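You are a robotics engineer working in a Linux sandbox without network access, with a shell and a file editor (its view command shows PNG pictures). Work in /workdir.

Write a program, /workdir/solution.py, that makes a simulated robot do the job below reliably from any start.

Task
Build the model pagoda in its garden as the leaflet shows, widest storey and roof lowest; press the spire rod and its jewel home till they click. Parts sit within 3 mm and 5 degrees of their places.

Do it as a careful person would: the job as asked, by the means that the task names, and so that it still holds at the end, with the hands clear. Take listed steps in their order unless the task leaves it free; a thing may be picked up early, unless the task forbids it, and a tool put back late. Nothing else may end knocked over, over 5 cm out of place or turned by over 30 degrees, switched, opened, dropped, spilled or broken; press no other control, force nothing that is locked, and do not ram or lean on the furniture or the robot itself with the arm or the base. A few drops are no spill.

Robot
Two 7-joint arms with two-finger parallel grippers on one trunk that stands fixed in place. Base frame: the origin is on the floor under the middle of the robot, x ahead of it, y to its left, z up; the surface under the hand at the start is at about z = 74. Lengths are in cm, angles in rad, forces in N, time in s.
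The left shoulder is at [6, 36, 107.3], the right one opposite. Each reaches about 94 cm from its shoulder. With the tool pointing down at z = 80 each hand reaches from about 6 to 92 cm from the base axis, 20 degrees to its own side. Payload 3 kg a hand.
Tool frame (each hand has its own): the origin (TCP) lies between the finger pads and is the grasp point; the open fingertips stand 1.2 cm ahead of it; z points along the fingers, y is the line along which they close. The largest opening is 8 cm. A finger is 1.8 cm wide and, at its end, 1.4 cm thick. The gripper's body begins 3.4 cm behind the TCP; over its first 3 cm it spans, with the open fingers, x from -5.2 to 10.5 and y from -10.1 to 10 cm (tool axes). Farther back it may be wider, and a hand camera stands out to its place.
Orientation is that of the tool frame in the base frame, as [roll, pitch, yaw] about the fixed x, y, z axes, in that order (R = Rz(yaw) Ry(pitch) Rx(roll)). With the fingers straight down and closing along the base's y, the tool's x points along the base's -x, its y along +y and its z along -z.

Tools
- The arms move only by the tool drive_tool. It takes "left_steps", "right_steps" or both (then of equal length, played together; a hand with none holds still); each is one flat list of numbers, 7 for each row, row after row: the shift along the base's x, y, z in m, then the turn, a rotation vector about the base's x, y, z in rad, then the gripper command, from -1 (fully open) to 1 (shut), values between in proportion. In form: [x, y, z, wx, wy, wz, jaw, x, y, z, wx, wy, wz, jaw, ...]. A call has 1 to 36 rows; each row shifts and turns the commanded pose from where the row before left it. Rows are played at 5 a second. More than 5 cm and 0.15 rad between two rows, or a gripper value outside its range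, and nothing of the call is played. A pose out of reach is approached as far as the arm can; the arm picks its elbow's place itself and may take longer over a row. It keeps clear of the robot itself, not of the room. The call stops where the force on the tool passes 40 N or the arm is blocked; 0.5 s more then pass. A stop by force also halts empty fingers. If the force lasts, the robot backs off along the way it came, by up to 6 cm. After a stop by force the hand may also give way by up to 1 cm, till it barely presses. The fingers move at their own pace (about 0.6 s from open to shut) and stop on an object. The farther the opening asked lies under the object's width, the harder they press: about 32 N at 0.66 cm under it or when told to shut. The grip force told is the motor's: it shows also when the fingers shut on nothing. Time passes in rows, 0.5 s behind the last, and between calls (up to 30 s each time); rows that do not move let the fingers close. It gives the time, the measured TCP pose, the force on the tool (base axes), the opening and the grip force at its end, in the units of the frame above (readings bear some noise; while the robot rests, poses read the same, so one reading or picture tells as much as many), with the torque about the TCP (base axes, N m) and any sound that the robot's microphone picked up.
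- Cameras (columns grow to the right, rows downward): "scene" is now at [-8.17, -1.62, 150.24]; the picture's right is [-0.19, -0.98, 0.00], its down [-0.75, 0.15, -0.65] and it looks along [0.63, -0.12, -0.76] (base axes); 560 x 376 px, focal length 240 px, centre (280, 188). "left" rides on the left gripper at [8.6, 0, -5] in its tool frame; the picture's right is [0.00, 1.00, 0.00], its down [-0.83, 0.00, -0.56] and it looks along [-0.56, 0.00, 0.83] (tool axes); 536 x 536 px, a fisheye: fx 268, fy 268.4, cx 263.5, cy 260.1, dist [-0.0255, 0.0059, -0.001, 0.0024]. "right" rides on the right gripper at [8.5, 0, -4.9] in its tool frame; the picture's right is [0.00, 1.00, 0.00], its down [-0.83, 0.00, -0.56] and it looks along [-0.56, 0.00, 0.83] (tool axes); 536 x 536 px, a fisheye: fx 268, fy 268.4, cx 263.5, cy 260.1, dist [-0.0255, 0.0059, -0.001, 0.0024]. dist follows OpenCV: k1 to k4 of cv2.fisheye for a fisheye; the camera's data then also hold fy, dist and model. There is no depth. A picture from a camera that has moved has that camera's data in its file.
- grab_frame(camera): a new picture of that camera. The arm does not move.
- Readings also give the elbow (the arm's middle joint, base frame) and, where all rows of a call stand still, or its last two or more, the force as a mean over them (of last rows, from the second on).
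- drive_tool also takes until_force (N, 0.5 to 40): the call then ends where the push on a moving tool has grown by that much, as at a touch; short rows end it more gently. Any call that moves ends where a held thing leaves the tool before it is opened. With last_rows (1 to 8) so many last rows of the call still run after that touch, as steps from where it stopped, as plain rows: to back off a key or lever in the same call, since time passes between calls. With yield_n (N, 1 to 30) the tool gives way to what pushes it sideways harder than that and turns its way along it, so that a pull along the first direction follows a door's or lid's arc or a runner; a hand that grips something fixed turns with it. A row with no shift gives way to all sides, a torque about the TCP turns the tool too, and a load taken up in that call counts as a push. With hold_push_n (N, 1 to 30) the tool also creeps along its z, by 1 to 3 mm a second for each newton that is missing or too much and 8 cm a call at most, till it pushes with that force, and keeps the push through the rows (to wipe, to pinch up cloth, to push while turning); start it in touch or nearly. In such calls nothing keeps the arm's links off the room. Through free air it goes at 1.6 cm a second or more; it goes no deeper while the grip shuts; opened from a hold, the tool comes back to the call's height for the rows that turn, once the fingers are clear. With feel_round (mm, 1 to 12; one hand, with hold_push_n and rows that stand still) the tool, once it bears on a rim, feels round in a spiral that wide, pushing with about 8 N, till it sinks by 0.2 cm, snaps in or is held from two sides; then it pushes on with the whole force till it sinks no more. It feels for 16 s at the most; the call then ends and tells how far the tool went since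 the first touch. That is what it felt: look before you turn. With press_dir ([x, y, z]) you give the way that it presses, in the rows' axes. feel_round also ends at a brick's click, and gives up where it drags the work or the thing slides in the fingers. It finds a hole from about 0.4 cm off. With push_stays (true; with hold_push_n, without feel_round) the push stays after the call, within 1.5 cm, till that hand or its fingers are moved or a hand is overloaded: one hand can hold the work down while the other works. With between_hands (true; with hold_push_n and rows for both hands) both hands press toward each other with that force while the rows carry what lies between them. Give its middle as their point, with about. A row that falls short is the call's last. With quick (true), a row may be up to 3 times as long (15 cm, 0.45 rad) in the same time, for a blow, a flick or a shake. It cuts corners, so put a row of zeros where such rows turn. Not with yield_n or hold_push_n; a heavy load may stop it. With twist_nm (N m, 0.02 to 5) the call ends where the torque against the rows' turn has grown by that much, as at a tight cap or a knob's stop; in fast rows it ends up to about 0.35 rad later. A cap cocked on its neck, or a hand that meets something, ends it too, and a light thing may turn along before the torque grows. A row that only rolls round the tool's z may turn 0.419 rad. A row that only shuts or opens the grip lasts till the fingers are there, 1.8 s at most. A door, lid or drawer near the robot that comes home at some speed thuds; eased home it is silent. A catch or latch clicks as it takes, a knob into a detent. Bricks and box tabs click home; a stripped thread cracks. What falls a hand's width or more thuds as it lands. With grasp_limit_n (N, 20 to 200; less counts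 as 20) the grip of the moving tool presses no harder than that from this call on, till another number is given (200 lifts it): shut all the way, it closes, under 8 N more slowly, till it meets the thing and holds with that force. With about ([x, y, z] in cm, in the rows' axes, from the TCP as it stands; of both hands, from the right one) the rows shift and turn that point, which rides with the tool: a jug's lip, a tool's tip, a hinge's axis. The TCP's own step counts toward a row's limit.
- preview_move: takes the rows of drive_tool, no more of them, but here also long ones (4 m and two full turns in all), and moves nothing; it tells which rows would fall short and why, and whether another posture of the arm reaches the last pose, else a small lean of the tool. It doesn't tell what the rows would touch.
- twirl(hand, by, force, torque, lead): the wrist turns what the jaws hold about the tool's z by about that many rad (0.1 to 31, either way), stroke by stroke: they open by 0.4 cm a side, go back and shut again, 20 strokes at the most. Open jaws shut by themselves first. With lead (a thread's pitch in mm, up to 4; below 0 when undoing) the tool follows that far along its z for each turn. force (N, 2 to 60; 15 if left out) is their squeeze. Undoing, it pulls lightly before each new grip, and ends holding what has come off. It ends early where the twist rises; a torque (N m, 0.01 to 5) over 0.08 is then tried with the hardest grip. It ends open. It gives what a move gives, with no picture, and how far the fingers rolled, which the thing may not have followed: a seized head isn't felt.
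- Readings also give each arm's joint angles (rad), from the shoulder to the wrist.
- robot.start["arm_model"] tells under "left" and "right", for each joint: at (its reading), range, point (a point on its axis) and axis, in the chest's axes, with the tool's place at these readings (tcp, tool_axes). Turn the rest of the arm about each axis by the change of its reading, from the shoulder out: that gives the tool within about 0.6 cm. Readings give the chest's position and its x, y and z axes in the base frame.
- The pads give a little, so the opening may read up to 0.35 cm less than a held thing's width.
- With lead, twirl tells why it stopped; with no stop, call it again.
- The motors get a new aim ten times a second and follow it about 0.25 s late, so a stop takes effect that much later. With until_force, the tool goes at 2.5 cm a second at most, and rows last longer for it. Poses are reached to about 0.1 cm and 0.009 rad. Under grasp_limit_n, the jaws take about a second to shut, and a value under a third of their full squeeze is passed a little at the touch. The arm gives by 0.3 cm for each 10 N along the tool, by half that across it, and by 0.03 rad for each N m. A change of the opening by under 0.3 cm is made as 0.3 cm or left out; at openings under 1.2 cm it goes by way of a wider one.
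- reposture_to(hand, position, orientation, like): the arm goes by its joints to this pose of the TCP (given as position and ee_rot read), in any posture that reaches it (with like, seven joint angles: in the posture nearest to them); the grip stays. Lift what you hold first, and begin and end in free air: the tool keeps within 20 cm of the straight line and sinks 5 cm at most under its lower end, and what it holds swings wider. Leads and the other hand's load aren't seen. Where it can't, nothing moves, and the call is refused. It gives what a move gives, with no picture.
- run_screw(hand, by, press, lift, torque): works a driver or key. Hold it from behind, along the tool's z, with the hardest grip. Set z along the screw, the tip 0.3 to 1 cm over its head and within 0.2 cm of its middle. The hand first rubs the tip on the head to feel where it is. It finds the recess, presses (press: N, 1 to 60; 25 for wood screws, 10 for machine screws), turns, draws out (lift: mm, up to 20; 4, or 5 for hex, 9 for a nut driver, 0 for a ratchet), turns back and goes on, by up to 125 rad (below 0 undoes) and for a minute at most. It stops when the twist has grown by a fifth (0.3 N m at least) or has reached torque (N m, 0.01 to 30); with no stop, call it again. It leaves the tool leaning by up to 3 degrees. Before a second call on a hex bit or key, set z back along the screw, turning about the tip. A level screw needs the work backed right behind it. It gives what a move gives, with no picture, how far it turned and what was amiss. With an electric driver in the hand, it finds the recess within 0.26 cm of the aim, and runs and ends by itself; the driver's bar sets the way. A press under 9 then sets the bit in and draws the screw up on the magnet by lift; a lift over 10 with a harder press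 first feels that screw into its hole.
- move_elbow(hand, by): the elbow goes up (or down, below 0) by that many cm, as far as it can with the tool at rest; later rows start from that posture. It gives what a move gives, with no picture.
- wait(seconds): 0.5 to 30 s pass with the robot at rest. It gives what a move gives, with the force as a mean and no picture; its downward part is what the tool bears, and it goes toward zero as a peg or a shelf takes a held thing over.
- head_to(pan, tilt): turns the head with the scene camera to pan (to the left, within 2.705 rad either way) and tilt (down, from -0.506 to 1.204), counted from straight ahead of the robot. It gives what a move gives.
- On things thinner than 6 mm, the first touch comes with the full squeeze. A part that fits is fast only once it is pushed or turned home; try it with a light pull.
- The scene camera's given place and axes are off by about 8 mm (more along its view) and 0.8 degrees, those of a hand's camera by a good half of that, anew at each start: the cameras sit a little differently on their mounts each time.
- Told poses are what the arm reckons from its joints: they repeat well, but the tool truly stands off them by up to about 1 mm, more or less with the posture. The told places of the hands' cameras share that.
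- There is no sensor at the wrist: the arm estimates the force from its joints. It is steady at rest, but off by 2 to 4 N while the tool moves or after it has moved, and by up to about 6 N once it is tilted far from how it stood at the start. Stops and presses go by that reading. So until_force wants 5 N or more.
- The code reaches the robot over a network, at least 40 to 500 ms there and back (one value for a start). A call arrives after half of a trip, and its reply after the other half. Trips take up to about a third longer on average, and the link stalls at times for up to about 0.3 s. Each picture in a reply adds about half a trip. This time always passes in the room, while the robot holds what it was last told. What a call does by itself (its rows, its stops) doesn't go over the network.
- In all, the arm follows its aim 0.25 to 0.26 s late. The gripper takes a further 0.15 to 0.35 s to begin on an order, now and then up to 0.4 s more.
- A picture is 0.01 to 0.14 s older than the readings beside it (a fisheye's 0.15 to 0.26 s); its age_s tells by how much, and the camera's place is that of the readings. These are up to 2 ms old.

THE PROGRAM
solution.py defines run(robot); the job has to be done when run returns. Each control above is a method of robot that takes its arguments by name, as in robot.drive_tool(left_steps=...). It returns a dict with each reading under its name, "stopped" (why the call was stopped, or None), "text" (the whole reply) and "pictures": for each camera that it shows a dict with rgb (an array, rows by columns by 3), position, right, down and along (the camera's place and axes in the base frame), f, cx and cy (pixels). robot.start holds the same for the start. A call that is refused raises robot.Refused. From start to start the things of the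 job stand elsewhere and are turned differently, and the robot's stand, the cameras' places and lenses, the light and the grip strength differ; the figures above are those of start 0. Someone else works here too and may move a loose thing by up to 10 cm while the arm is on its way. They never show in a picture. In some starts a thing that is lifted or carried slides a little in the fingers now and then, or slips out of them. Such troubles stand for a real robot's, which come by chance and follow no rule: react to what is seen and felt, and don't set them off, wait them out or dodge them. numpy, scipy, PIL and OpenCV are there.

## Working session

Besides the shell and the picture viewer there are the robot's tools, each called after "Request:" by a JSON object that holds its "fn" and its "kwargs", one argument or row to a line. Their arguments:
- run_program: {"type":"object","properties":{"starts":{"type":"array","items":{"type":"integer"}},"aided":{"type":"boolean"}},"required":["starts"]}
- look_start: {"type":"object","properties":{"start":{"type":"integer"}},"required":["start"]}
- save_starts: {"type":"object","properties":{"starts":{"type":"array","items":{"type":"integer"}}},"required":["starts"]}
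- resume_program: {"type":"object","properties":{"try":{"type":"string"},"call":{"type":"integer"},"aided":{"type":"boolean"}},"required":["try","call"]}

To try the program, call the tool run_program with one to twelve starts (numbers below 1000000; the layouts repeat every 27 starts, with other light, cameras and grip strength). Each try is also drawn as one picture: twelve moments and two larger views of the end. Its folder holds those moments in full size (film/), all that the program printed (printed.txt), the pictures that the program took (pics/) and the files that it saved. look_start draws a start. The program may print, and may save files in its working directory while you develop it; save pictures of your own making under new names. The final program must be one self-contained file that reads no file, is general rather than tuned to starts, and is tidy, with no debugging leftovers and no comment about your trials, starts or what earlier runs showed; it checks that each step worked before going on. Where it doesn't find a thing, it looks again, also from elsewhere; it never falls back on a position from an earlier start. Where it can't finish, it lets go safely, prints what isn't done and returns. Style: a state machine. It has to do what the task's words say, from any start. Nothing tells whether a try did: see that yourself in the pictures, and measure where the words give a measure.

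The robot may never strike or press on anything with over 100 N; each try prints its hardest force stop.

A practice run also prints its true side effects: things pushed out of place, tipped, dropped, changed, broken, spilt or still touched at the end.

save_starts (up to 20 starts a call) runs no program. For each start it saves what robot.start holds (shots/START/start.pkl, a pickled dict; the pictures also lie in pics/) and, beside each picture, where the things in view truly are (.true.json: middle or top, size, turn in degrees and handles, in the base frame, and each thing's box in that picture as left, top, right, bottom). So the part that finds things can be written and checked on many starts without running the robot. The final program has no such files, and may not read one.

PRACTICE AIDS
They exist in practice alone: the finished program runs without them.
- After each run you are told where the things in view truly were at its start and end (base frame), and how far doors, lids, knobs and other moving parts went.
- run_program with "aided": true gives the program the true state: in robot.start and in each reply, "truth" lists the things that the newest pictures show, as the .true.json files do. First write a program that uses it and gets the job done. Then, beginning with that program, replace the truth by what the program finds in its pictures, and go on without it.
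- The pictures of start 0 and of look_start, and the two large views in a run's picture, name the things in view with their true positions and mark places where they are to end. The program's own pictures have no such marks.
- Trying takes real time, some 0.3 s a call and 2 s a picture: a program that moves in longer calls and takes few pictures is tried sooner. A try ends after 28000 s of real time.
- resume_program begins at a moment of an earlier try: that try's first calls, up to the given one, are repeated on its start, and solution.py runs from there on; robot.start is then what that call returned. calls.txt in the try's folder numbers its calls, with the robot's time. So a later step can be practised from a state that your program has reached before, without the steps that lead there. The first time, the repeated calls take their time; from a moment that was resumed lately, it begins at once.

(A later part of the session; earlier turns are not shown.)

```bash
cd /workdir && cat src/4_*
```

```text
# ---------------------------------------------------------------- arms

OPEN = 8.0
CAMERA = np.array([8.6, 0.0, -5.5])
PALM_BOXES = [((-2.5, -10.1, -6.5), (2.5, 10.1, -3.4)), ((-3.3, -10.1, -11.0), (3.3, 10.1, -6.5)),
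              ((-5.2, -1.8, -8.5), (-2.5, 1.8, -4.4))]
CAMERA_BOXES = [((7.0, -1.8, -9.0), (10.7, 1.8, -4.4)), ((2.5, -1.6, -12.0), (9.0, 1.6, -6.5))]
LINK_RADIUS = 6.5
ARM_MARGIN = 2.2


def finger_boxes(opening):
    inner = opening / 2
    boxes = [((-0.9, inner, -1.1), (0.9, inner + 1.4, 1.2)),
             ((-1.0, inner + 0.3, -3.4), (1.0, inner + 2.7, -1.1))]
    return boxes + [((a[0], -b[1], a[2]), (b[0], -a[1], b[2])) for a, b in boxes]


def hand_boxes(opening):
    return finger_boxes(opening) + PALM_BOXES + CAMERA_BOXES


@lru_cache(maxsize=32)
def hand_kind(opening, with_camera):
    """A hand as a thing that hides others from a camera."""
    shape = Shape()
    boxes = finger_boxes(opening) + PALM_BOXES + [((-6, -6, -27), (6, 6, -11))] + CAMERA_BOXES * with_camera
    for box in boxes:
        shape.solid(UNSEEN, box_corners(*box))
    return Kind("hand", shape.finish(), UNSEEN, 1)


def box_gap(tools, boxes, spheres, ground=TABLE):
    """For each tool pose, the room between its boxes and the table or the nearest sphere."""
    corners = np.vstack([box_corners(*box) for box in boxes])
    gaps = (tools[:, 2, :3] @ corners.T).min(1) + tools[:, 2, 3] - ground
    low, high = np.array(boxes, np.float32).transpose(1, 0, 2)
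    for i, tool in enumerate(tools):
        local = (spheres[:, :3] - tool[:3, 3]) @ tool[:3, :3]
        outside = np.maximum(low.min(0) - local, local - high.max(0)).max(1)
        near = outside < spheres[:, 3] + 3
        if near.any():
            local = local[near, None].astype(np.float32)
            beyond = np.maximum(low - local, local - high)
            room = (length(np.maximum(beyond, 0)) + np.minimum(beyond.max(2), 0)).min(1)
            gaps[i] = min(gaps[i], (room - spheres[near, 3]).min())
    return gaps


class Arm:
    """One arm: its kinematics, its latest readings and what it holds."""

    def __init__(self, side, start):
        model = start["arm_model"][side]
        chest = frame(start["chest position"])
        chest[:3, :3] = np.transpose(start["chest axes"])
        self.side = side
        self.sign = 1 if side == "left" else -1
        self.zero = np.array(model["at"])
        self.limits = np.array(model["range"]).T
        self.points = placed(chest, model["point"])
        self.axes = unit(np.array(model["axis"]) @ chest[:3, :3].T)
        self.tool = chest @ frame(model["tcp"], Rotation.from_matrix(np.transpose(model["tool_axes"])).as_rotvec())
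        self.park = pointing((33, 56 * self.sign, TABLE + 28), 0.5 * self.sign)
        self.lens = Lens(start["pictures"][side])
        self.mount = np.eye(4)
        self.asked = OPEN
        self.load = None
        self.grip = None
        self.width = 0
        self.shunned = []
        self.read(start)
        self.aim = self.pose
        self.parked = self.spheres_at(self.park, self.solve(self.park[None])[0][0])

    def read(self, reply):
        turn = Rotation.from_euler("xyz", reply[self.side + "_ee_rot"]).as_rotvec()
        self.pose = frame(reply[self.side + "_position"], turn)
        self.joints = np.array(reply[self.side + "_joint angles"])
        self.opening = reply[self.side + "_opening"]
        self.force = np.array(reply[self.side + "_force"])
        if self.load:
            self.load.pose = self.pose @ self.grip

    @property
    def holding(self):
        return self.opening > 0.6 * self.width

    def forward(self, joints):
        """Tool poses, joint axes and joint points for rows of joint angles."""
        moved = np.tile(np.eye(4), (len(joints), 1, 1))
        axes, points = [], []
        for axis, point, angle in zip(self.axes, self.points, (joints - self.zero).T):
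            axes.append(moved[:, :3, :3] @ axis)
            points.append(moved[:, :3, :3] @ point + moved[:, :3, 3])
            cross, angle = np.cross(np.eye(3), axis), angle[:, None, None]
            turn = np.eye(3) + np.sin(angle) * cross + (1 - np.cos(angle)) * (cross @ cross)
            moved[:, :3, :3] = moved[:, :3, :3] @ turn
            moved[:, :3, 3] = points[-1] - moved[:, :3, :3] @ point
        return moved @ self.tool, np.stack(axes, 1), np.stack(points, 1)

    def solve(self, tools):
        """Joint angles for tool poses, and how much each strains the arm: inf if out of reach."""
        offset = tools[:, :2, 3] - 15 * tools[:, :2, 2] - self.points[0, :2]
        bearing = np.arctan2(offset[:, 1], offset[:, 0])
        joints = np.tile([0, 0.4, 0, 1.8, 0, 1.0, 0], (len(tools), 1))
        joints[:, 0] = bearing
        joints[:, 6] = bearing - np.arctan2(-tools[:, 0, 1], tools[:, 1, 1])
        for step in range(26):
            poses, axes, points = self.forward(joints)
            twist = np.cross(poses[:, :3, :3], tools[:, :3, :3], axis=1).sum(2) / 2
            error = np.c_[(tools[:, :3, 3] - poses[:, :3, 3]) / 30, twist]
            slope = np.concatenate([np.cross(axes, poses[:, None, :3, 3] - points) / 30, axes], 2)
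            settle = -joints * [0, 0, 0.4, 0, 0.1, 0, 0] * (step < 14)
            wanted = error - np.einsum("nij,ni->nj", slope, settle)
            pull = np.linalg.solve(slope.transpose(0, 2, 1) @ slope + (0.004 if step < 14 else 0.0005) * np.eye(6), wanted[..., None])
            change = (slope @ pull)[..., 0] + settle
            joints += change / np.maximum(1, abs(change).max(1) / 0.5)[:, None]
            joints[:, :6] = joints[:, :6].clip(*self.limits[:, :6])
        middle = self.limits[:, 6].mean()
        joints[:, 6] = middle + wrapped(joints[:, 6] - middle)
        low, high = np.array([[-2.5, -1.0, -1.0, 0.55, -2.2, -0.4, self.limits[0, 6] + 0.1],
                              [2.5, 1.9, 1.0, 2.92, 2.2, 2.6, self.limits[1, 6] - 0.1]])
        spare = np.minimum(joints - low, high - joints)
        reached = (length(error) < 0.004) & (spare.min(1) > 0)
        return joints, np.where(reached, (np.maximum(0.4 - spare, 0) ** 2).sum(1) * 6, np.inf)

    def spin_to(self, joints):
        """How far the tool turns about itself on the joints' direct way to these angles."""
        poses = self.forward(np.linspace(self.joints, joints, 12))[0]
        yaws = np.unwrap([swing_and_yaw(pose)[1] for pose in poses])
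        return yaws[-1] - yaws[0]

    def links(self, joints):
        """Middles of the spheres that cover wrist and forearm."""
        poses, _, points = self.forward(joints)
        wrist = [poses[:, :3, 3] - back * poses[:, :3, 2] for back in (15, 21)]
        forearm = [points[:, 5] + s * (points[:, 3] - points[:, 5]) for s in (0, 0.2, 0.4, 0.6, 0.8)]
        return np.stack(wrist + forearm, 1)

    def link_gap(self, joints, spheres):
        links = self.links(joints)
        gaps = links[..., 2].min(1) - TABLE
        tall = spheres[spheres[:, 2] + spheres[:, 3] > links[..., 2].min() - LINK_RADIUS - 3][::3]
        if len(tall):
            gaps = np.minimum(gaps, [(length(row[:, None] - tall[:, :3]) - tall[:, 3]).min() for row in links])
        return gaps - LINK_RADIUS

    def blind(self, own):
        """The hand as it hides things from its own camera or from the other one."""
        return Body(hand_kind(round(self.opening, 1), not own), self.pose)

    def spheres(self):
        return self.spheres_at(self.pose, self.joints)

    def spheres_at(self, tool, joints):
        """This arm as an obstacle for the other one."""
        grids = [np.array(list(product(*[np.linspace(a, b, int((b - a) / 1.7) + 2) for a, b in zip(*box)])))
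                 for box in hand_boxes(self.opening)]
        hand = placed(tool, np.vstack(grids))
        links = np.repeat(self.links(joints[None])[0], 3, axis=0)
        return np.vstack([np.c_[hand, np.full(len(hand), ARM_MARGIN)],
                          np.c_[links, np.full(len(links), LINK_RADIUS + ARM_MARGIN)]])


def rows_for(start, poses, opening):
    rows = []
    for last, pose in zip([start] + poses, poses):
        rows += [*(pose[:3, 3] - last[:3, 3]) / 100, *turn_between(last, pose), 1 - opening / 4]
    return [float(number) for number in rows]


class Rig:
    """Moves the arms and takes their pictures."""

    def __init__(self, robot):
        self.robot = robot
        self.arms = [Arm(side, robot.start) for side in ("right", "left")]
        self.clicked = False

    def other(self, arm):
        return self.arms[arm is self.arms[0]]

    def read(self, reply):
        """Takes in a reply's readings; tells whether its move went through."""
        for arm in self.arms:
            arm.read(reply)
        self.clicked |= any(word in str(reply.get("heard")) for word in ("snap", "click"))
        return not reply["stopped"] and not any("out of reach" in key for key in reply)

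    def drive(self, arm, poses, **guard):
        """Leads the tool through these poses; tells whether it got to the last."""
        rows, goal = rows_for(arm.aim, poses + poses[-1:], arm.asked), poses[-1]
        calls = (self.robot.drive_tool(**{arm.side + "_steps": rows[first:first + 36 * 7]}, **guard)
                 for first in range(0, len(rows), 36 * 7))
        try:
            arrived = all(map(self.read, calls))
        except self.robot.Refused:
            arrived = False
        miss = arm.pose[:3, 3] - goal[:3, 3]
        arm.aim = arm.pose
        if arrived and length(miss) < 1.5:
            # The commanded pose lasts from call to call, so only a share of a small miss is made up for.
            arm.aim = frame(goal[:3, 3] + 0.35 * miss, 0.35 * turn_between(goal, arm.pose)) @ frame(-goal[:3, 3]) @ goal
        return arrived and length(miss) < 1.5

    def creep(self, arm, goal, stride=0.45, force=8):
        """A slow straight move that ends at a touch."""
        return self.drive(arm, straight(arm.aim, goal, stride), until_force=force)

    def steer(self, arm, goal):
        """Moves to a pose near by as exactly as the arm can."""
        for nudge in range(3 * self.creep(arm, goal, 0.4)):
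            if length(arm.pose[:2, 3] - goal[:2, 3]) > 0.02 or length(turn_between(arm.pose, goal)) > 0.004:
                self.drive(arm, [goal])

    def set_jaws(self, arm, opening):
        arm.asked = min(opening, OPEN)
        self.drive(arm, [arm.aim] * 3)

    def look(self, arm):
        picture = self.robot.grab_frame(camera=arm.side)["pictures"][arm.side]
        return View(picture, arm, [each.blind(each is arm) for each in self.arms])

    def route(self, arm, goal, spheres):
        """The lowest clear way to a pose, as legs up, across and down; None if there is none."""
        joints, strain = arm.solve(goal[None])
        if np.isinf(strain[0]):
            return None
        spin = arm.spin_to(joints[0])
        boxes = hand_boxes(arm.opening) + finger_boxes(max(arm.asked, arm.opening))
        leeway = box_gap(arm.pose[None], boxes, spheres)[0]
        loaded, lowest, stride = boxes, TABLE + 11.5, 4.5
        if arm.load:
            corners = placed(arm.grip, arm.load.shape.corners)
            loaded = boxes + [(corners.min(0), corners.max(0))]
            lowest, stride = TABLE + 5 + length(arm.grip[:3, 3]), 3.5
        for height in np.arange(lowest, TABLE + 42, 2.0):
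            start, end = [lifted(max(height - pose[2, 3], 0)) @ pose for pose in (arm.pose, goal)]
            legs = [straight(arm.pose, start, 3), sweep(start, end, spin, stride), straight(end, goal, 3)]
            across = np.array([start] + sweep(start, end, spin, 1.5))
            if box_gap(across, loaded, spheres).min() < 1.5:
                continue
            for leg, least in (legs[0], min(0.3, leeway - 0.3)), (legs[2], 0.3):
                if box_gap(np.array(leg), boxes, spheres).min() < least:
                    return None
            if arm.link_gap(arm.solve(across[::2])[0], spheres).min() > 1:
                return [leg for leg in legs if len(leg) > 1]
        return None

    def allowed(self, arm, legs):
        """Asks the robot whether it can follow these legs."""
        poses = [pose for leg in legs for pose in leg[::-1][::4][::-1]]
        try:
            reply = poses and self.robot.preview_move(**{arm.side + "_steps": rows_for(arm.pose, poses, arm.asked)})
        except self.robot.Refused:
            return False
        return not any("fall short" in key for key in reply)

    def travel(self, arm, goal, spheres):
        """Goes to a pose through free air; tells whether it got there."""
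        legs = self.route(arm, goal, np.vstack([spheres, self.other(arm).spheres()]))
        if legs is None or not self.allowed(arm, legs):
            return False
        poses = [pose for leg in legs for pose in leg + leg[-1:]]
        return not poses or self.drive(arm, poses)


def vantage(target, yaw, rise, distance, tilt):
    """The tool pose whose camera looks at a point along this yaw, from this far and this steeply."""
    tool = pointing((0, 0, 0), yaw, tilt)
    eye = target + distance * np.array([-np.cos(rise) * np.cos(yaw), -np.cos(rise) * np.sin(yaw), np.sin(rise)])
    return frame(eye - tool[:3, :3] @ CAMERA) @ tool
```

```bash
cd /workdir && cat src/5_*
```

```text
# ---------------------------------------------------------------- what is on the table

LEVEL = np.eye(3)[:2]


def patches(mask):
    """The pixels of each connected patch of a mask, the largest first."""
    count, numbers, stats, _ = cv2.connectedComponentsWithStats(mask.astype(np.uint8))
    found = []
    for number in 1 + np.argsort(-stats[1:, cv2.CC_STAT_AREA])[:40]:
        left, top, wide, high, _ = stats[number]
        found.append(np.argwhere(numbers[top:top + high, left:left + wide] == number)[:, ::-1] + (left, top))
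    return found


def spots_at(view, pixels, height):
    """Where the rays through these pixels come down to this height."""
    rays = view.lens.rays[view.index(pixels)] @ view.pose[:3, :3].T
    return view.eye + rays * ((view.eye[2] - height) / np.maximum(-rays[..., 2], 0.05))[..., None]


def spot_garden(view):
    """The garden as one picture shows it, or None."""
    lawns = [patch for patch in patches(view.labels == GREEN)[:2] if len(patch) > 1500]
    poses = []
    for lawn, ground in product(lawns, TABLE + np.linspace(-1.5, 1.5, 11)):
        (x, y), _, angle = cv2.minAreaRect(np.float32(spots_at(view, lawn, ground + LAWN)[:, :2]))
        poses += [frame((x, y, ground)) @ yawed(angle * DEGREE + side * QUARTER) for side in range(4)]
    matches = search(GARDEN, poses, grid(LEVEL, 1.2, 0.12), [view], [])[:4]
    for garden in matches:
        fit([Freedom([garden], frame(garden.middle), (1, 1, 1, 0.02, 0.02, 0.05))], [view], [], (5, 4, 3, 2, 2))
        garden.quality = in_work_area(garden.middle) * agreement(garden, [view], [])
    return max((garden for garden in matches if garden.quality > 0.5), key=lambda match: match.quality, default=None)


def calibrate(arm, garden, sightings):
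    """Fits the arm's camera mount, so that views from all sides agree on where the garden is."""
    views = [view for view, _ in sightings]
    garden.pose = frame((*garden.pose[:2, 3], TABLE)) @ yawed(yaw_of(garden.pose))
    for view, seen in sightings:
        drift = inverse(view.told @ arm.mount) @ garden.pose @ inverse(seen.pose) @ view.pose
        view.drift = np.r_[drift[:3, 3], turn_between(np.eye(4), drift)]
    for reaches in (3, 2), (4, 3, 2, 2, 1.5):
        fit([Freedom([garden], garden.pose, (2, 2, 0.015, 0.001, 0.001, 0.05))], views, [], reaches, arm)
        for view in views:
            view.drift = np.zeros(6)


def spot_leaflet(views, garden):
    """The leaflet, found by its green plan of the garden, or None."""
    plan = placed(pitched(0.6), (0, -15, 5))
    matches = []
    for view in views:
        for patch in patches(view.labels == GREEN)[:6]:
            spot = spots_at(view, patch.mean(0), TABLE + plan[2])
            if len(patch) > 150 and spot[0] > garden.middle[0] + 15 and length(spot - view.eye) < 45:
                poses = [frame(spot) @ yawed(yaw * DEGREE) @ frame(-plan) for yaw in range(-15, 16, 3)]
                matches += search(LEAFLET, poses, grid(LEVEL, 3, 0.25), [view], [])[:1]
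    matches = sorted(matches, key=lambda match: -match.quality)[:3]
    for leaflet in matches:
        near = views_of(placed(leaflet.pose, plan), views, [], 4)
        fit([Freedom([leaflet], leaflet.pose, (1, 1, 0.2, 0.005, 0.05, 0.1))], near, [], (5, 4, 3, 2))
        leaflet.quality = agreement(leaflet, near, [])
    return max((match for match in matches if match.quality > 0.3), key=lambda match: match.quality, default=None)


CLUES = {WOOD: [RACK, *ROOFS[:4]], RED: STOREYS, GREEN: [TREE], GOLD: [ROOFS[4], ROD, DOME, RINGS, JEWEL],
         STONE: [LANTERN, STAIR]}
LEAST_AREA = {WOOD: 3, RED: 2, GREEN: 2.5, GOLD: 0.7, STONE: 4.5}
PLAUSIBLE, CONVINCING = 0.45, 0.56


@dataclass(eq=False)
class Clue:
    """A patch of colour that no known thing explains."""
    view: View
    colour: int
    pixels: np.ndarray

    def __post_init__(self):
        self.centre = self.pixels.mean(0)
        self.spot = spots_at(self.view, self.centre, TABLE + (4 if self.colour == GREEN else 1.5))
        self.distance = length(self.spot - self.view.eye)
        self.area = len(self.pixels) * (self.distance / self.view.lens.focal[0]) ** 2

    def covered_by(self, body):
        if length(self.spot - body.middle) > 25:
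            return np.zeros(len(self.pixels), bool)
        solid, backdrop = silhouettes(self.view, [body])
        return grown(solid | backdrop & (self.colour == WOOD), 7)[self.view.index(self.pixels)]


def grown(mask, size):
    return cv2.dilate(np.uint8(mask), np.ones((size, size))) > 0


def silhouettes(view, bodies):
    """Masks of where the bodies show, and of the lawn and the rack, on which other things may lie."""
    masks = np.zeros((2, *view.labels.shape), bool)
    for body in bodies:
        pixels, _, colours = view.render(body, 3)
        backdrop = (colours == body.kind.colour) & (body.kind in (GARDEN, RACK))
        masks[backdrop.astype(int), pixels[:, 1], pixels[:, 0]] = True
    return grown(masks[0], 3), grown(masks[1], 3)


def clues_in(view, colours, bodies):
    solid, backdrop = silhouettes(view, [*bodies, *view.hands])
    for colour in colours:
        mask = (view.labels == colour) & ~grown(solid | backdrop & (colour in (WOOD, GREEN)), 7)
        if colour == STONE:
            light = np.log(view.smoothed()[..., 1])
            mask &= cv2.GaussianBlur(abs(light - cv2.GaussianBlur(light, (0, 0), 2.2)), (0, 0), 2) > 0.016
            mask &= ~grown(solid, 15) & ~(grown(backdrop, 15) & grown(~backdrop, 9))
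        mask = cv2.morphologyEx(np.uint8(mask), cv2.MORPH_OPEN, np.ones((4, 4) if colour in (WOOD, STONE) else (2, 2)))
        for patch in patches(cv2.morphologyEx(mask, cv2.MORPH_CLOSE, np.ones((5, 5)))):
            yield Clue(view, colour, patch)


def views_of(point, views, others, most=3):
    """The nearest views that show this point."""
    views = sorted(views, key=lambda view: length(view.eye - point))
    return [view for view in views if not view.hidden(point[None], others)[0]][:most]


def guesses(kind, clue, others, fallen):
    """Groups of resting poses that would put a thing of this kind under the clue."""
    grounds = [TABLE]
    for body in others:
        if body.kind in (GARDEN, RACK) and kind.shape.radius < 6:
            top = TABLE + (LAWN if body.kind is GARDEN else body.shape.high[2])
            local = placed(inverse(body.pose), spots_at(clue.view, clue.centre, top + 1))
            if (abs(local[:2]) < body.shape.high[:2] + 2).all():
                grounds.append(top)
    for tip, ground in product((UPRIGHT, *kind.tips, *kind.tumbles * fallen), grounds):
        if kind is ROD and tip is UPRIGHT:
            if ground == TABLE:
                continue
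            ground -= 1.1
        period, reach = 2 * np.pi, kind.shape.radius
        if tip is UPRIGHT:
            period, reach = period / kind.fold if kind.fold else 0.01, length(kind.shape.high[:2])
        height = placed(kind.rest(tip, 0, 0, 0, ground), kind.shape.middle)[2] + (kind in ROOFS)
        x, y, _ = spots_at(clue.view, clue.centre, height)
        yield [kind.rest(tip, x, y, yaw, ground) for yaw in np.arange(0, period, np.clip(0.5 / reach, 0.03, 0.3))]


def identify(clue, views, others, fallen):
    """The thing that best explains a clue, or None."""
    views = [clue.view] + [view for view in views_of(clue.spot, views, []) if view is not clue.view][:2]
    spread = np.ptp(spots_at(clue.view, clue.pixels, TABLE + 1.5)[:, :2], axis=0).max()
    taken = np.array([other.middle for other in others if other.kind in PARTS] + [(0, 0, 0)])
    best, best_merit = None, 0
    for kind in CLUES[clue.colour]:
        if clue.colour == WOOD and (kind is RACK) != (clue.area > 45):
            continue
        reach = np.clip(spread / 2 - 0.5 * kind.shape.radius, 0.9, 3.5) + (kind is RACK or clue.colour == STONE)
        for poses in guesses(kind, clue, others, kind in fallen):
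            shifts = grid(LEVEL, reach, 0.2)
            shifts = shifts[length(placed(poses[0], kind.shape.middle) + shifts[:, None] - taken).min(1) > 1.5]
            if len(shifts):
                body = best_fit(search(kind, poses, shifts, views[:2], others)[:8 if kind is TREE else 2], views, others)
                covered = clue.covered_by(body).mean()
                merit = body.quality * (0.6 + 0.4 * covered)
                if merit > best_merit and covered > 0.25 and length(body.middle - taken).min() > 1.3:
                    best, best_merit = body, merit
    return best


def overlap(one, other):
    """Whether the core of one body would lie well inside the other."""
    core = placed(inverse(other.pose) @ one.pose, (one.shape.skin + one.shape.middle) / 2)
    top = np.minimum(other.shape.high, (99, 99, LAWN if other.kind is GARDEN else 99))
    return other.kind is not LEAFLET and ((core > other.shape.low) & (core < top)).all(1).mean() > 0.3


class Scene:
    """What is known of the things in the room."""

    def __init__(self, garden):
        self.garden, garden.built = garden, True
        self.bodies = [garden]
        self.middle = garden.middle[:2]
        self.fallen = set()      # kinds that may have tumbled

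    def on_table(self, spot):
        return (abs(spot[:2] - self.middle - (1.5, 0)) < (36, 62)).all()

    def add(self, body):
        """Takes in a body unless a likelier one fills its place; tells whether it did."""
        rivals = [other for other in self.bodies if overlap(body, other) or body.kind is other.kind is RACK]
        if any(rival.built or rival.quality > body.quality for rival in rivals):
            return False
        self.bodies = [other for other in self.bodies if other not in rivals] + [body]
        return True

    def all_of(self, kind):
        return [body for body in self.bodies if body.kind is kind]

    def lacks(self, colour):
        return any(len(self.all_of(kind)) < kind.count for kind in CLUES[colour])

    def missing(self):
        return [kind for kind in PARTS if len(self.all_of(kind)) < kind.count]

    def doubtful(self):
        """Loose things of which there seem to be too many, while their like is missing."""
        kinds = [kind for colour in CLUES if self.lacks(colour) for kind in CLUES[colour]]
        return sorted((body for body in self.bodies if body.kind in kinds and not body.built
                       and len(self.all_of(body.kind)) > body.kind.count), key=lambda body: body.quality)

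    def forget(self, body):
        self.bodies = [other for other in self.bodies if other is not body]

    def update(self, views):
        self.review(views)
        self.discover(views, 35)

    def model(self):
        """The garden and all that is built on it, free to move a little as one."""
        built = [body for body in self.bodies if body.built]
        level = levelled(self.garden.pose) @ inverse(self.garden.pose)
        for body in built:
            body.pose = level @ body.pose
        return Freedom(built, frame(built[-1].middle), (0.5, 0.5, 0.2, 0.002, 0.002, 0.03))

    def play(self):
        """The play in each joint of the pagoda, from the top down."""
        pagoda = [body for body in self.bodies if body.built and body.kind not in (GARDEN, TREE, STAIR, LANTERN)]
        gives = [0.01 if body.kind is ROD else 1e-4 for body in pagoda]
        return [Freedom(pagoda[i:], pagoda[i].pose, (0.025, 0.025, 0.01, give, give, 0.004))
                for i, give in enumerate(gives)][::-1]

    def move_model(self, move):
        for body in self.bodies:
            if body.built:
                body.pose = move @ body.pose

    def model_fit(self, guesses, views):
        """Tries fits from these guesses of how the model has moved; gives the best one's support and move."""
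        built, start, outcomes = self.model().bodies, self.garden.pose, []
        for guess in guesses:
            self.move_model(guess)
            fit([self.model()], views, self.bodies, (6, 5, 4, 3, 2))
            move = self.garden.pose @ inverse(start)
            outcomes.append((evidence(built, views, self.bodies)[0] - 0.02 * bool(outcomes), move))
            self.move_model(inverse(move))
        return max(outcomes, key=lambda outcome: outcome[0])

    def register(self, views):
        """Finds the model in each view, and shifts the views till they agree on it; tells whether any shows it."""
        guesses = [np.eye(4), *map(frame, circle(0.35, 0, 6))]
        fits = [(view, *self.model_fit(guesses, [view])) for view in views]
        moves = [(view, move) for view, support, move in fits if support > PLAUSIBLE]
        for view, move in moves:
            view.told = moves[0][1] @ inverse(move) @ view.told
            view.pose = view.told @ view.arm.mount
        if moves:
            self.move_model(moves[0][1])
        return bool(moves)

    def locate_model(self, views):
        """Fits the model to the views, wherever near by it may have been pushed; tells whether they show it."""
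        if self.register(views):
            return True
        poses = [self.garden.pose @ yawed(yaw * DEGREE) for yaw in range(-30, 31, 2)]
        matches = search(GARDEN, poses, grid(LEVEL, 11, 0.2), views, [])[:3]
        support, move = self.model_fit([match.pose @ inverse(self.garden.pose) for match in matches], views)
        if support > 0.35:
            self.move_model(move)
        return self.register(views)

    def discover(self, views, reach=42):
        """Adds the missing things that these views show."""
        for colours in (WOOD,), (RED, GREEN, GOLD), (STONE,):
            colours = [colour for colour in colours if self.lacks(colour)]
            clues = [clue for view in views if colours for clue in clues_in(view, colours, self.bodies)]
            while clues := [clue for clue in clues if self.lacks(clue.colour) and clue.distance < reach
                            and self.on_table(clue.spot) and LEAST_AREA[clue.colour] < clue.area < 200]:
                clue = min(clues, key=lambda clue: clue.distance - 3 * np.sqrt(clue.area))
                body = identify(clue, views, self.bodies, self.fallen)
                if body and body.quality > CONVINCING and self.add(body):
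                    rests = [(each, each.pixels[~each.covered_by(body)]) for each in clues]
                    clues = [Clue(each.view, each.colour, rest) for each, rest in rests
                             if 0.25 * len(each.pixels) < len(rest) <= len(each.pixels) - (each is clue)]
                else:
                    clues.remove(clue)

    def review(self, views, reach=24):
        """Corrects the loose things that these views show well, and forgets those that are gone."""
        for body in [body for body in self.bodies if not (body.kind is LEAFLET or body.built or body.held)]:
            others = [other for other in self.bodies if other is not body]
            skin = placed(body.pose, body.shape.skin)
            near = [view for view in views
                    if length(view.eye - body.middle) < reach and view.hidden(skin, others).mean() < 0.4]
            if near:
                poses = [turned_about(body.middle, (0, 0, yaw)) @ body.pose for yaw in (0, -0.12, 0.12)]
                matches = search(body.kind, poses, grid(LEVEL, 0.6, 0.1), near, others)[:1]
                match = best_fit([Body(body.kind, body.pose), *matches], near, others)
                body.pose, body.quality = match.pose, match.quality
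                if body.quality < PLAUSIBLE and evidence([body], near, others)[1] < 0.75:
                    self.forget(body)

    def spheres(self, without=()):
        return np.vstack([body.spheres() for body in self.bodies if body not in without and not body.held])
```

```bash
cd /workdir && cat src/6_* src/7_*
```

```text
# ---------------------------------------------------------------- plans

SPARE_OPENING = 1.3
HOVER = 4.5
AWKWARD = 3.5


@dataclass(eq=False)
class Slot:
    """A place in the model."""
    kind: Kind
    base: "Slot"             # the slot of the part that takes it
    seat: np.ndarray         # its pose on that part
    depth: float             # how far it slides home
    drop: float = 0.0        # how far above its seat it is let go
    snaps: bool = False
    body: Body = None
    tries: int = 0
    foreseen: bool = False

    @property
    def pose(self):
        return (self.base.body or self.base).pose @ self.seat

    @property
    def place(self):
        """Its pose were there no play in the joints below it."""
        return self.base.place @ self.seat if self.base else self.body.pose

    @property
    def target(self):
        return self.pose @ lifted(self.drop)


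def leaflet_steps(garden):
    ground = Slot(GARDEN, None, np.eye(4), 0, body=garden)
    sockets = [(TREE, TREE_SEAT), (STAIR, STAIR_SEAT)] + [(LANTERN, seat) for seat in LANTERN_SEATS]
    slots = [Slot(kind, ground, frame(seat), LAWN + 0.02 - seat[2]) for kind, seat in sockets]
    below, seat, depth = ground, frame(PAGODA_SEAT), 1.04
    for storey, roof in zip(STOREYS, ROOFS):
        slots.append(Slot(storey, below, seat, depth))
        slots.append(Slot(roof, slots[-1], lifted(STOREY_HEIGHT - PLUG_LENGTH), PLUG_LENGTH))
        below, seat, depth = slots[-1], lifted(ROOF_DECK), 1.12
    rod, bare = Slot(ROD, below, lifted(CAP_TOP - ROD_DEPTH), ROD_DEPTH, snaps=True), ROD_LENGTH - ROD_DEPTH
    return slots + [rod, Slot(DOME, rod, lifted(ROD_DEPTH), bare, drop=1.3),
                    Slot(RINGS, rod, lifted(ROD_DEPTH + DOME_HEIGHT), bare - DOME_HEIGHT),
                    Slot(JEWEL, rod, lifted(ROD_LENGTH - JEWEL_DEPTH), JEWEL_DEPTH, snaps=True)]


@lru_cache(maxsize=None)
def holds_on(kind):
    """Tool poses on a part, by side and style, with the width between the pads and a cost for each."""
    pad = np.array(list(product(np.linspace(-0.7, 0.7, 8), [-6], np.linspace(-0.9, 1.0, 16))))
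    styles = [(tilt * DEGREE, shift * way) for tilt in np.arange(-97.5, 98, 7.5) for shift in kind.shifts
              for way in ((np.sign(tilt),) if tilt else (1, -1) if shift else (1,))]
    own = Body(kind, np.eye(4)).spheres()
    tools, widths, costs = [], [], []
    for side, (tilt, shift) in product(range(kind.sides), styles):
        width, floor = (values[side % len(values)] for values in (kind.widths, kind.floors))
        height = floor + 1.2 * abs(np.cos(tilt)) + 0.9 * abs(np.sin(tilt))
        tool = yawed(2 * np.pi * side / kind.sides) @ pointing((-shift, 0, height), 0, tilt)
        touch = kind.shape.cast(placed(tool, pad), np.tile(tool[:3, 1], (len(pad), 1)))[0].min()
        fits = OPEN - 1 > width < 12.2 - 2 * touch and box_gap(tool[None], PALM_BOXES + CAMERA_BOXES, own, -99)[0] > 0.1
        tools.append(tool)
        widths.append(width)
        costs.append(0.9 * abs(shift) / np.sqrt(width / 2) if fits else np.inf)
    return [np.reshape(values, (kind.sides, len(styles), *np.shape(values[0]))) for values in (tools, widths, costs)]


def crowding(arm, tool, joints, width, spheres, least=0.05):
    """A cost for how little room the hand has on its way down to a pose; inf if it has none."""
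    way = np.array([lifted(height) @ tool for height in (0, 1.5, 4)])
    finger_gap = box_gap(way, finger_boxes(width) + finger_boxes(width + SPARE_OPENING), spheres).min()
    palm_gap = min(box_gap(way, PALM_BOXES + CAMERA_BOXES, spheres).min(), arm.link_gap(joints[None], spheres)[0] - 1)
    if finger_gap < least or palm_gap < least + 0.25:
        return np.inf
    return 2 * max(0.6 - finger_gap, 0) + max(1.7 - palm_gap, 0)


class Reach:
    """For each hold, how awkward it is for an arm with the part at a pose; inf where it can't be done."""

    def __init__(self, arm, kind, pose, spheres, usable, picking):
        holds, self.widths, hold_costs = holds_on(kind)
        self.arm, self.kind, self.tools = arm, kind, pose @ holds
        self.spheres = spheres[length(spheres[:, :2] - pose[:2, 3]) < 45]
        tilts = np.arccos(np.clip(-self.tools[..., 2, 2], -1, 1)) / (30 * DEGREE)
        usable = usable & np.isfinite(hold_costs) & (abs(self.tools[..., 2, 1]) < 0.15) & (tilts < (1.9 if picking else 3.3))
        if picking:
            costs = hold_costs + tilts + 0.3 * tilts ** 2
        else:
            # The other hand's camera is to come near, and to see round parts from the side of a finger.
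            costs = 0.3 * tilts + 1.5 * np.maximum(arm.sign * self.tools[..., 1, 2], 0)
            costs += 0.6 * (not kind.fold) * self.tools[..., 0, 1] ** 2
        self.costs = np.where(usable, costs, np.inf)
        self.joints, self.checked = np.zeros((*usable.shape, 7)), ~usable
        if usable.any():
            self.joints[usable], strain = arm.solve(self.tools[usable])
            self.costs[usable] += np.maximum(strain, arm.solve(lifted(HOVER) @ self.tools[usable])[1])
        for tool in arm.shunned:
            near = length(self.tools[..., :3, 3] - tool[:3, 3]) < 2.5
            unlike = ((self.tools[..., :3, :3] - tool[:3, :3]) ** 2).sum((2, 3))
            self.costs += near * (0.7 + 2.5 * np.exp(-unlike / 0.6))

    def check(self, *hold):
        """Adds the crowding to a hold's cost, once; tells whether that was still to do."""
        if self.checked[hold]:
            return False
        self.costs[hold] += crowding(self.arm, self.tools[hold], self.joints[hold], self.widths[hold], self.spheres)
        self.checked[hold] = True
        return True


@dataclass
class Transfer:
    """One arm takes a body by a hold and puts it down at a pose: in a slot, or else on the table."""
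    arm: Arm
    body: Body
    hold: np.ndarray
    width: float
    target: np.ndarray
    slot: Slot
    cost: float


def as_lump(body, pose, floor):
    """The body taken for a thing with this pose that may be pinched from any side, down to this height."""
    shape = Shape()
    shape.solid(UNSEEN, placed(inverse(pose) @ body.pose, body.shape.corners))
    widths = 2 * abs(shape.corners[0] @ placed(yawed(QUARTER), circle(1, 0, 24)).T).max(0)
    return Kind("lump", shape.finish(), UNSEEN, 0, tuple(widths), (floor,), (0, 0.5))


class Planner:
    """Chooses arm and hold among these bodies, and where to set a part down when one hold won't do."""

    def __init__(self, arms, bodies):
        self.arms, self.bodies = arms, bodies

    def spheres(self, without, arm=None):
        return np.vstack([body.spheres() for body in self.bodies if body is not without]
                         + [other.parked for other in self.arms if arm and other is not arm])

    def picks(self, body, pose, kind=None):
        return [Reach(arm, kind or body.kind, pose, self.spheres(body, arm), True, True) for arm in self.arms]

    def transfer(self, body, picks, target, slot=None):
        """The best way to bring a body to a target, or to a pose that looks the same; None if there is none."""
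        kind, best = picks[0].kind, None
        holds, widths, _ = holds_on(kind)
        steps = range(0, kind.sides, kind.sides // (kind.fold or kind.sides)) if lean(target) < 0.2 else [0]
        turned_sides = np.add.outer(steps, range(kind.sides)) % kind.sides
        for pick in picks:
            usable = np.any([np.roll(np.isfinite(pick.costs), step, 0) for step in steps], 0)
            place = Reach(pick.arm, kind, target, self.spheres(body, pick.arm), usable, False)
            while (totals := pick.costs + place.costs[turned_sides]).min() < (best.cost if best else np.inf):
                step, side, style = np.unravel_index(totals.argmin(), totals.shape)
                if not pick.check(side, style) and not place.check(turned_sides[step, side], style):
                    turned = target @ yawed(2 * np.pi * steps[step] / kind.sides)
                    best = Transfer(pick.arm, body, holds[side, style], widths[side, style], turned, slot, totals.min())
        return best

    def direct(self, body, pose, slot):
        return self.transfer(body, self.picks(body, pose), slot.target, slot)

    def free_spots(self, body, near):
        """Spots on the table with room for this body and a hand: handy ones near a point come first."""
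        spheres = self.spheres(body)[::4]
        spots = np.array(list(product(np.arange(38, 72, 2.5), self.bodies[0].middle[1] + np.arange(-40, 41, 2.5))))
        room = np.array([length(spheres[:, :2] - spot).min() for spot in spots]) - body.shape.radius
        costs = length(spots - near[:2]) / 15 + abs(spots[:, 0] - 50) / 10 + np.maximum(8 - room, 0)
        chosen = []
        for spot in spots[room > 2][np.argsort(costs[room > 2])]:
            if len(chosen) < 3 and all(length(spot - other) > 12 for other in [*chosen, body.middle[:2]]):
                chosen.append(spot)
        return chosen

    def moves(self, body):
        """Transfers to free spots: those that leave the body upright first, then those that leave it lying."""
        kind, picks = body.kind, self.picks(body, body.pose)
        tips = [UPRIGHT] * (kind is not ROD) + [tip for tip in kind.tips if tip is kind.tip_of(body.pose)]
        for tip, spot in product(tips, self.free_spots(body, body.middle)):
            yaws = {0: (0,), 1: range(0, 360, 90), 4: (0, 45)}[kind.fold] if tip is UPRIGHT else range(0, 360, 45)
            transfers = [self.transfer(body, picks, kind.rest(tip, *spot, yaw * DEGREE)) for yaw in yaws]
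            yield from sorted(filter(None, transfers), key=lambda transfer: transfer.cost)

    def pinch(self, body, pose, floor, targets):
        """The first transfer to one of the targets that takes the body as a lump, not by its usual holds."""
        picks, offset = self.picks(body, pose, as_lump(body, pose, floor)), inverse(body.pose) @ pose
        for transfer in filter(None, (self.transfer(body, picks, target @ offset) for target in targets)):
            return replace(transfer, hold=offset @ transfer.hold, target=transfer.target @ inverse(offset))
        return None

    def pinch_out(self, body):
        """A transfer that moves the body to a free spot as it lies, pinched from whichever side has room."""
        foot = np.r_[body.middle[:2], placed(body.pose, body.shape.corners)[:, 2].min()]
        targets = [frame((*spot, TABLE) - foot) @ body.pose for spot in self.free_spots(body, body.middle)]
        return self.pinch(body, frame(foot), 0.15, targets)

    def righting(self, body):
        """A transfer that rolls a tumbled body over, so that it comes to rest one face nearer to upright."""
        kind = body.kind
        if kind.tip_of(body.pose) not in kind.tumbles:
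            return None
        tip = np.array(kind.tip_of(body.pose))
        goal = max((rest for rest in np.array([UPRIGHT, *kind.tumbles]) if 0 <= rest @ tip < tip @ tip - 0.1
                    and abs(np.cross([*rest, 0], [*tip, 0])[2]) < 0.1), key=length)
        axis = body.pose[:3, :2] @ unit(tip)
        halfway = frame(body.middle, axis * length(tip - goal) / 2) @ yawed(np.arctan2(-axis[0], axis[1]))
        spots = [body.middle[:2], *self.free_spots(body, body.middle)]
        yaws = np.arctan2(axis[1], axis[0]) - np.arctan2(tip[1], tip[0]) + np.arange(8) * QUARTER / 2
        targets = [kind.rest(goal + short * unit(tip), *spot, yaw) for short in (0, 0.15, 0.3) for spot in spots for yaw in yaws]
        return self.pinch(body, halfway, -0.25, targets)

    def fetch(self, body, slot, later, limit=np.inf):
        """A transfer to a spot from which the body can later go into its slot at a cost under the limit."""
        ways = [(first.cost + second.cost, first) for first in islice(self.moves(body), 8)
                if (second := later.direct(body, first.target, slot)) and second.cost < limit]
        return min(ways, key=lambda way: way[0])[1] if ways else None

    def making_room(self, body):
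        """A transfer that clears a neighbour out of the way of a body."""
        skin = body.spheres()[::5, None, :3]
        gaps = {other: length(other.spheres()[::3, :3] - skin).min() for other in self.bodies
                if other.kind in PARTS and other.kind is not ROD and not other.built and other is not body}
        for other in sorted((other for other in gaps if gaps[other] < 9), key=gaps.get):
            for transfer in self.moves(other):
                if length(transfer.target[:2, 3] - body.middle[:2]) > 14:
                    return transfer
        return None

    def choice(self, slot):
        """The loose part that best fills a slot, and its direct transfer if it has one."""
        bodies = sorted((body for body in self.bodies if body.kind is slot.kind and not body.built),
                        key=lambda body: -body.quality)[:slot.kind.count]
        return min(((body, self.direct(body, body.pose, slot)) for body in bodies),
                   key=lambda pair: pair[1].cost if pair[1] else np.inf, default=(None, None))

    def detour(self, body, slot, later):
        return self.fetch(body, slot, later) or self.righting(body) or self.pinch_out(body) or self.making_room(body)

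    def plan(self, slot):
        """The next transfer towards filling this slot, or None."""
        body, transfer = self.choice(slot)
        return transfer or body and self.detour(body, slot, self)

    def foresee(self, slots):
        """A transfer that fetches a part now which the growing model would cut off; None if there is none."""
        later = Planner(self.arms, list(self.bodies))
        for slot in slots:
            body, transfer = later.choice(slot)
            if body and not slot.foreseen:
                early = (self.detour(body, slot, later) if not transfer
                         else transfer.cost > AWKWARD and self.fetch(body, slot, later, transfer.cost - 1.5))
                if early:
                    return early
            slot.foreseen = True
            later.bodies = [other for other in later.bodies if other is not body] + [Body(slot.kind, slot.pose, built=True)]
        return None
# ---------------------------------------------------------------- bringing a part to its slot

def alike(kind, pose, near):
    """Of the poses in which the kind looks as it does at this one, the nearest to another."""
    yaw = yaw_of(inverse(pose) @ near)
    return pose @ yawed(yaw - wrapped(yaw, 2 * np.pi / kind.fold) if kind.fold else yaw)


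def lookouts(observer, builder, slot, bodies, spheres):
    """Poses from which the observer sees how the builder's load meets its slot, the best first."""
    mouth = placed(slot.pose, (0, 0, slot.depth))
    skin = builder.load.shape.skin
    foot = skin[skin[:, 2] < 0.7]
    foot = placed(builder.load.pose, foot[::1 + len(foot) // 16])
    points = np.vstack([foot, foot - (0, 0, builder.load.pose[2, 3] - mouth[2] - 0.1)])
    screens = [builder.blind(False)] + [body for body in bodies if body not in (builder.load, slot.base.body)]
    sight = unit(placed(builder.pose, CAMERA) - mouth)
    best_rise = 12 if slot.kind in ROOFS else 22
    choices = list(product(range(0, 360, 15), (0, 12, 22, 34), (20, 22, 24, 26, 29, 33, 38), (0, 16, 32)))
    tools = np.array([vantage(mouth, yaw * DEGREE, rise * DEGREE, distance, (56 - rise - upright) * DEGREE)
                      for yaw, rise, distance, upright in choices])
    joints, costs = observer.solve(tools)
    eyes = tools[:, :3, :3] @ CAMERA + tools[:, :3, 3]
    costs += [abs(rise - best_rise) / 15 + distance / 6 + upright / 60 for _, rise, distance, upright in choices]
    costs += 3 * (unit(eyes - mouth) @ sight) ** 2
    if not slot.kind.fold:
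        costs -= 2 * abs(unit((eyes - mouth)[:, :2]) @ builder.pose[:2, 1])
    weighed = np.zeros(len(tools), bool)
    while np.isfinite(costs.min()):
        i = costs.argmin()
        if weighed[i]:
            costs[i] = np.inf
            yield tools[i]
            continue
        weighed[i] = True
        gap = min(box_gap(tools[i:i + 1], hand_boxes(OPEN), spheres)[0], observer.link_gap(joints[i:i + 1], spheres)[0] - 1)
        costs[i] += 5 * blocked(eyes[i], points, screens).mean() + max(2 - gap, 0) if gap > 1.5 else np.inf


def in_hand(arm):
    """How a load may sit differently from what is thought."""
    def freedom(body):
        spin = 0.1 * abs(body.pose[:3, 2] @ arm.pose[:3, :3]) * (body.kind is TREE)
        return Freedom([body], arm.pose, (0.2, 0.08, 0.2, *(spin + (0.01, 0.025, 0.01))))
    return freedom


def measure_load(arm, views, others):
    """Finds where the load sits in the hand, allowing for a slip; tells whether it is there."""
    body, tool = arm.load, arm.pose
    others = [other for other in others if other is not body]
    spins = np.arange(-40, 46, 10) * DEGREE if body.kind is TREE else [0]
    near = search(body.kind, [body.pose], grid(tool[:3, ::2].T, 0.3, 0.05), views, others)[0]
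    matches = [Body(body.kind, body.pose)] + [Body(body.kind, near.pose @ yawed(spin)) for spin in spins]
    match = best_fit(matches, views, others, in_hand(arm))
    poses = [turned_about(tool[:3, 3], tool[:3, 1] * turn * DEGREE) @ match.pose for turn in range(-36, 37, 4)]
    slipped = search(body.kind, poses, grid(tool[:3, ::2].T, 1.2, 0.08), views, others)[:4]
    slipped = best_fit(slipped, views, others, in_hand(arm))
    if slipped.quality > match.quality + 0.14:
        match = slipped
    body.pose, body.quality = match.pose, match.quality
    arm.grip = inverse(tool) @ body.pose
    return body.quality > 0.35


def measure_joint(arm, scene, views):
    """Fits the load and the model together."""
    fit([in_hand(arm)(arm.load), *scene.play(), scene.model()], views, scene.bodies, (4, 3, 2, 1.5, 1.5))
    arm.grip = inverse(arm.pose) @ arm.load.pose


def measure_seating(body, slot, scene, views):
    """Finds a part that was let go at its slot; gives its pose relative to its seat."""
    def loosely(match):
        return Freedom([match], match.pose, (0.1, 0.1, 0.2, 0.02, 0.02, 0.02))

    others = [other for other in scene.bodies if other is not body]
    scene.register(views)
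    matches = [Body(body.kind, alike(body.kind, slot.pose, body.pose)), Body(body.kind, body.pose)]
    match = best_fit(matches, views, others, loosely)
    body.pose = match.pose
    fit([loosely(body), *scene.play(), scene.model()], views, others, (4, 3, 2, 1.5))
    body.quality = agreement(body, views, others)
    return inverse(alike(body.kind, slot.pose, body.pose)) @ body.pose
```

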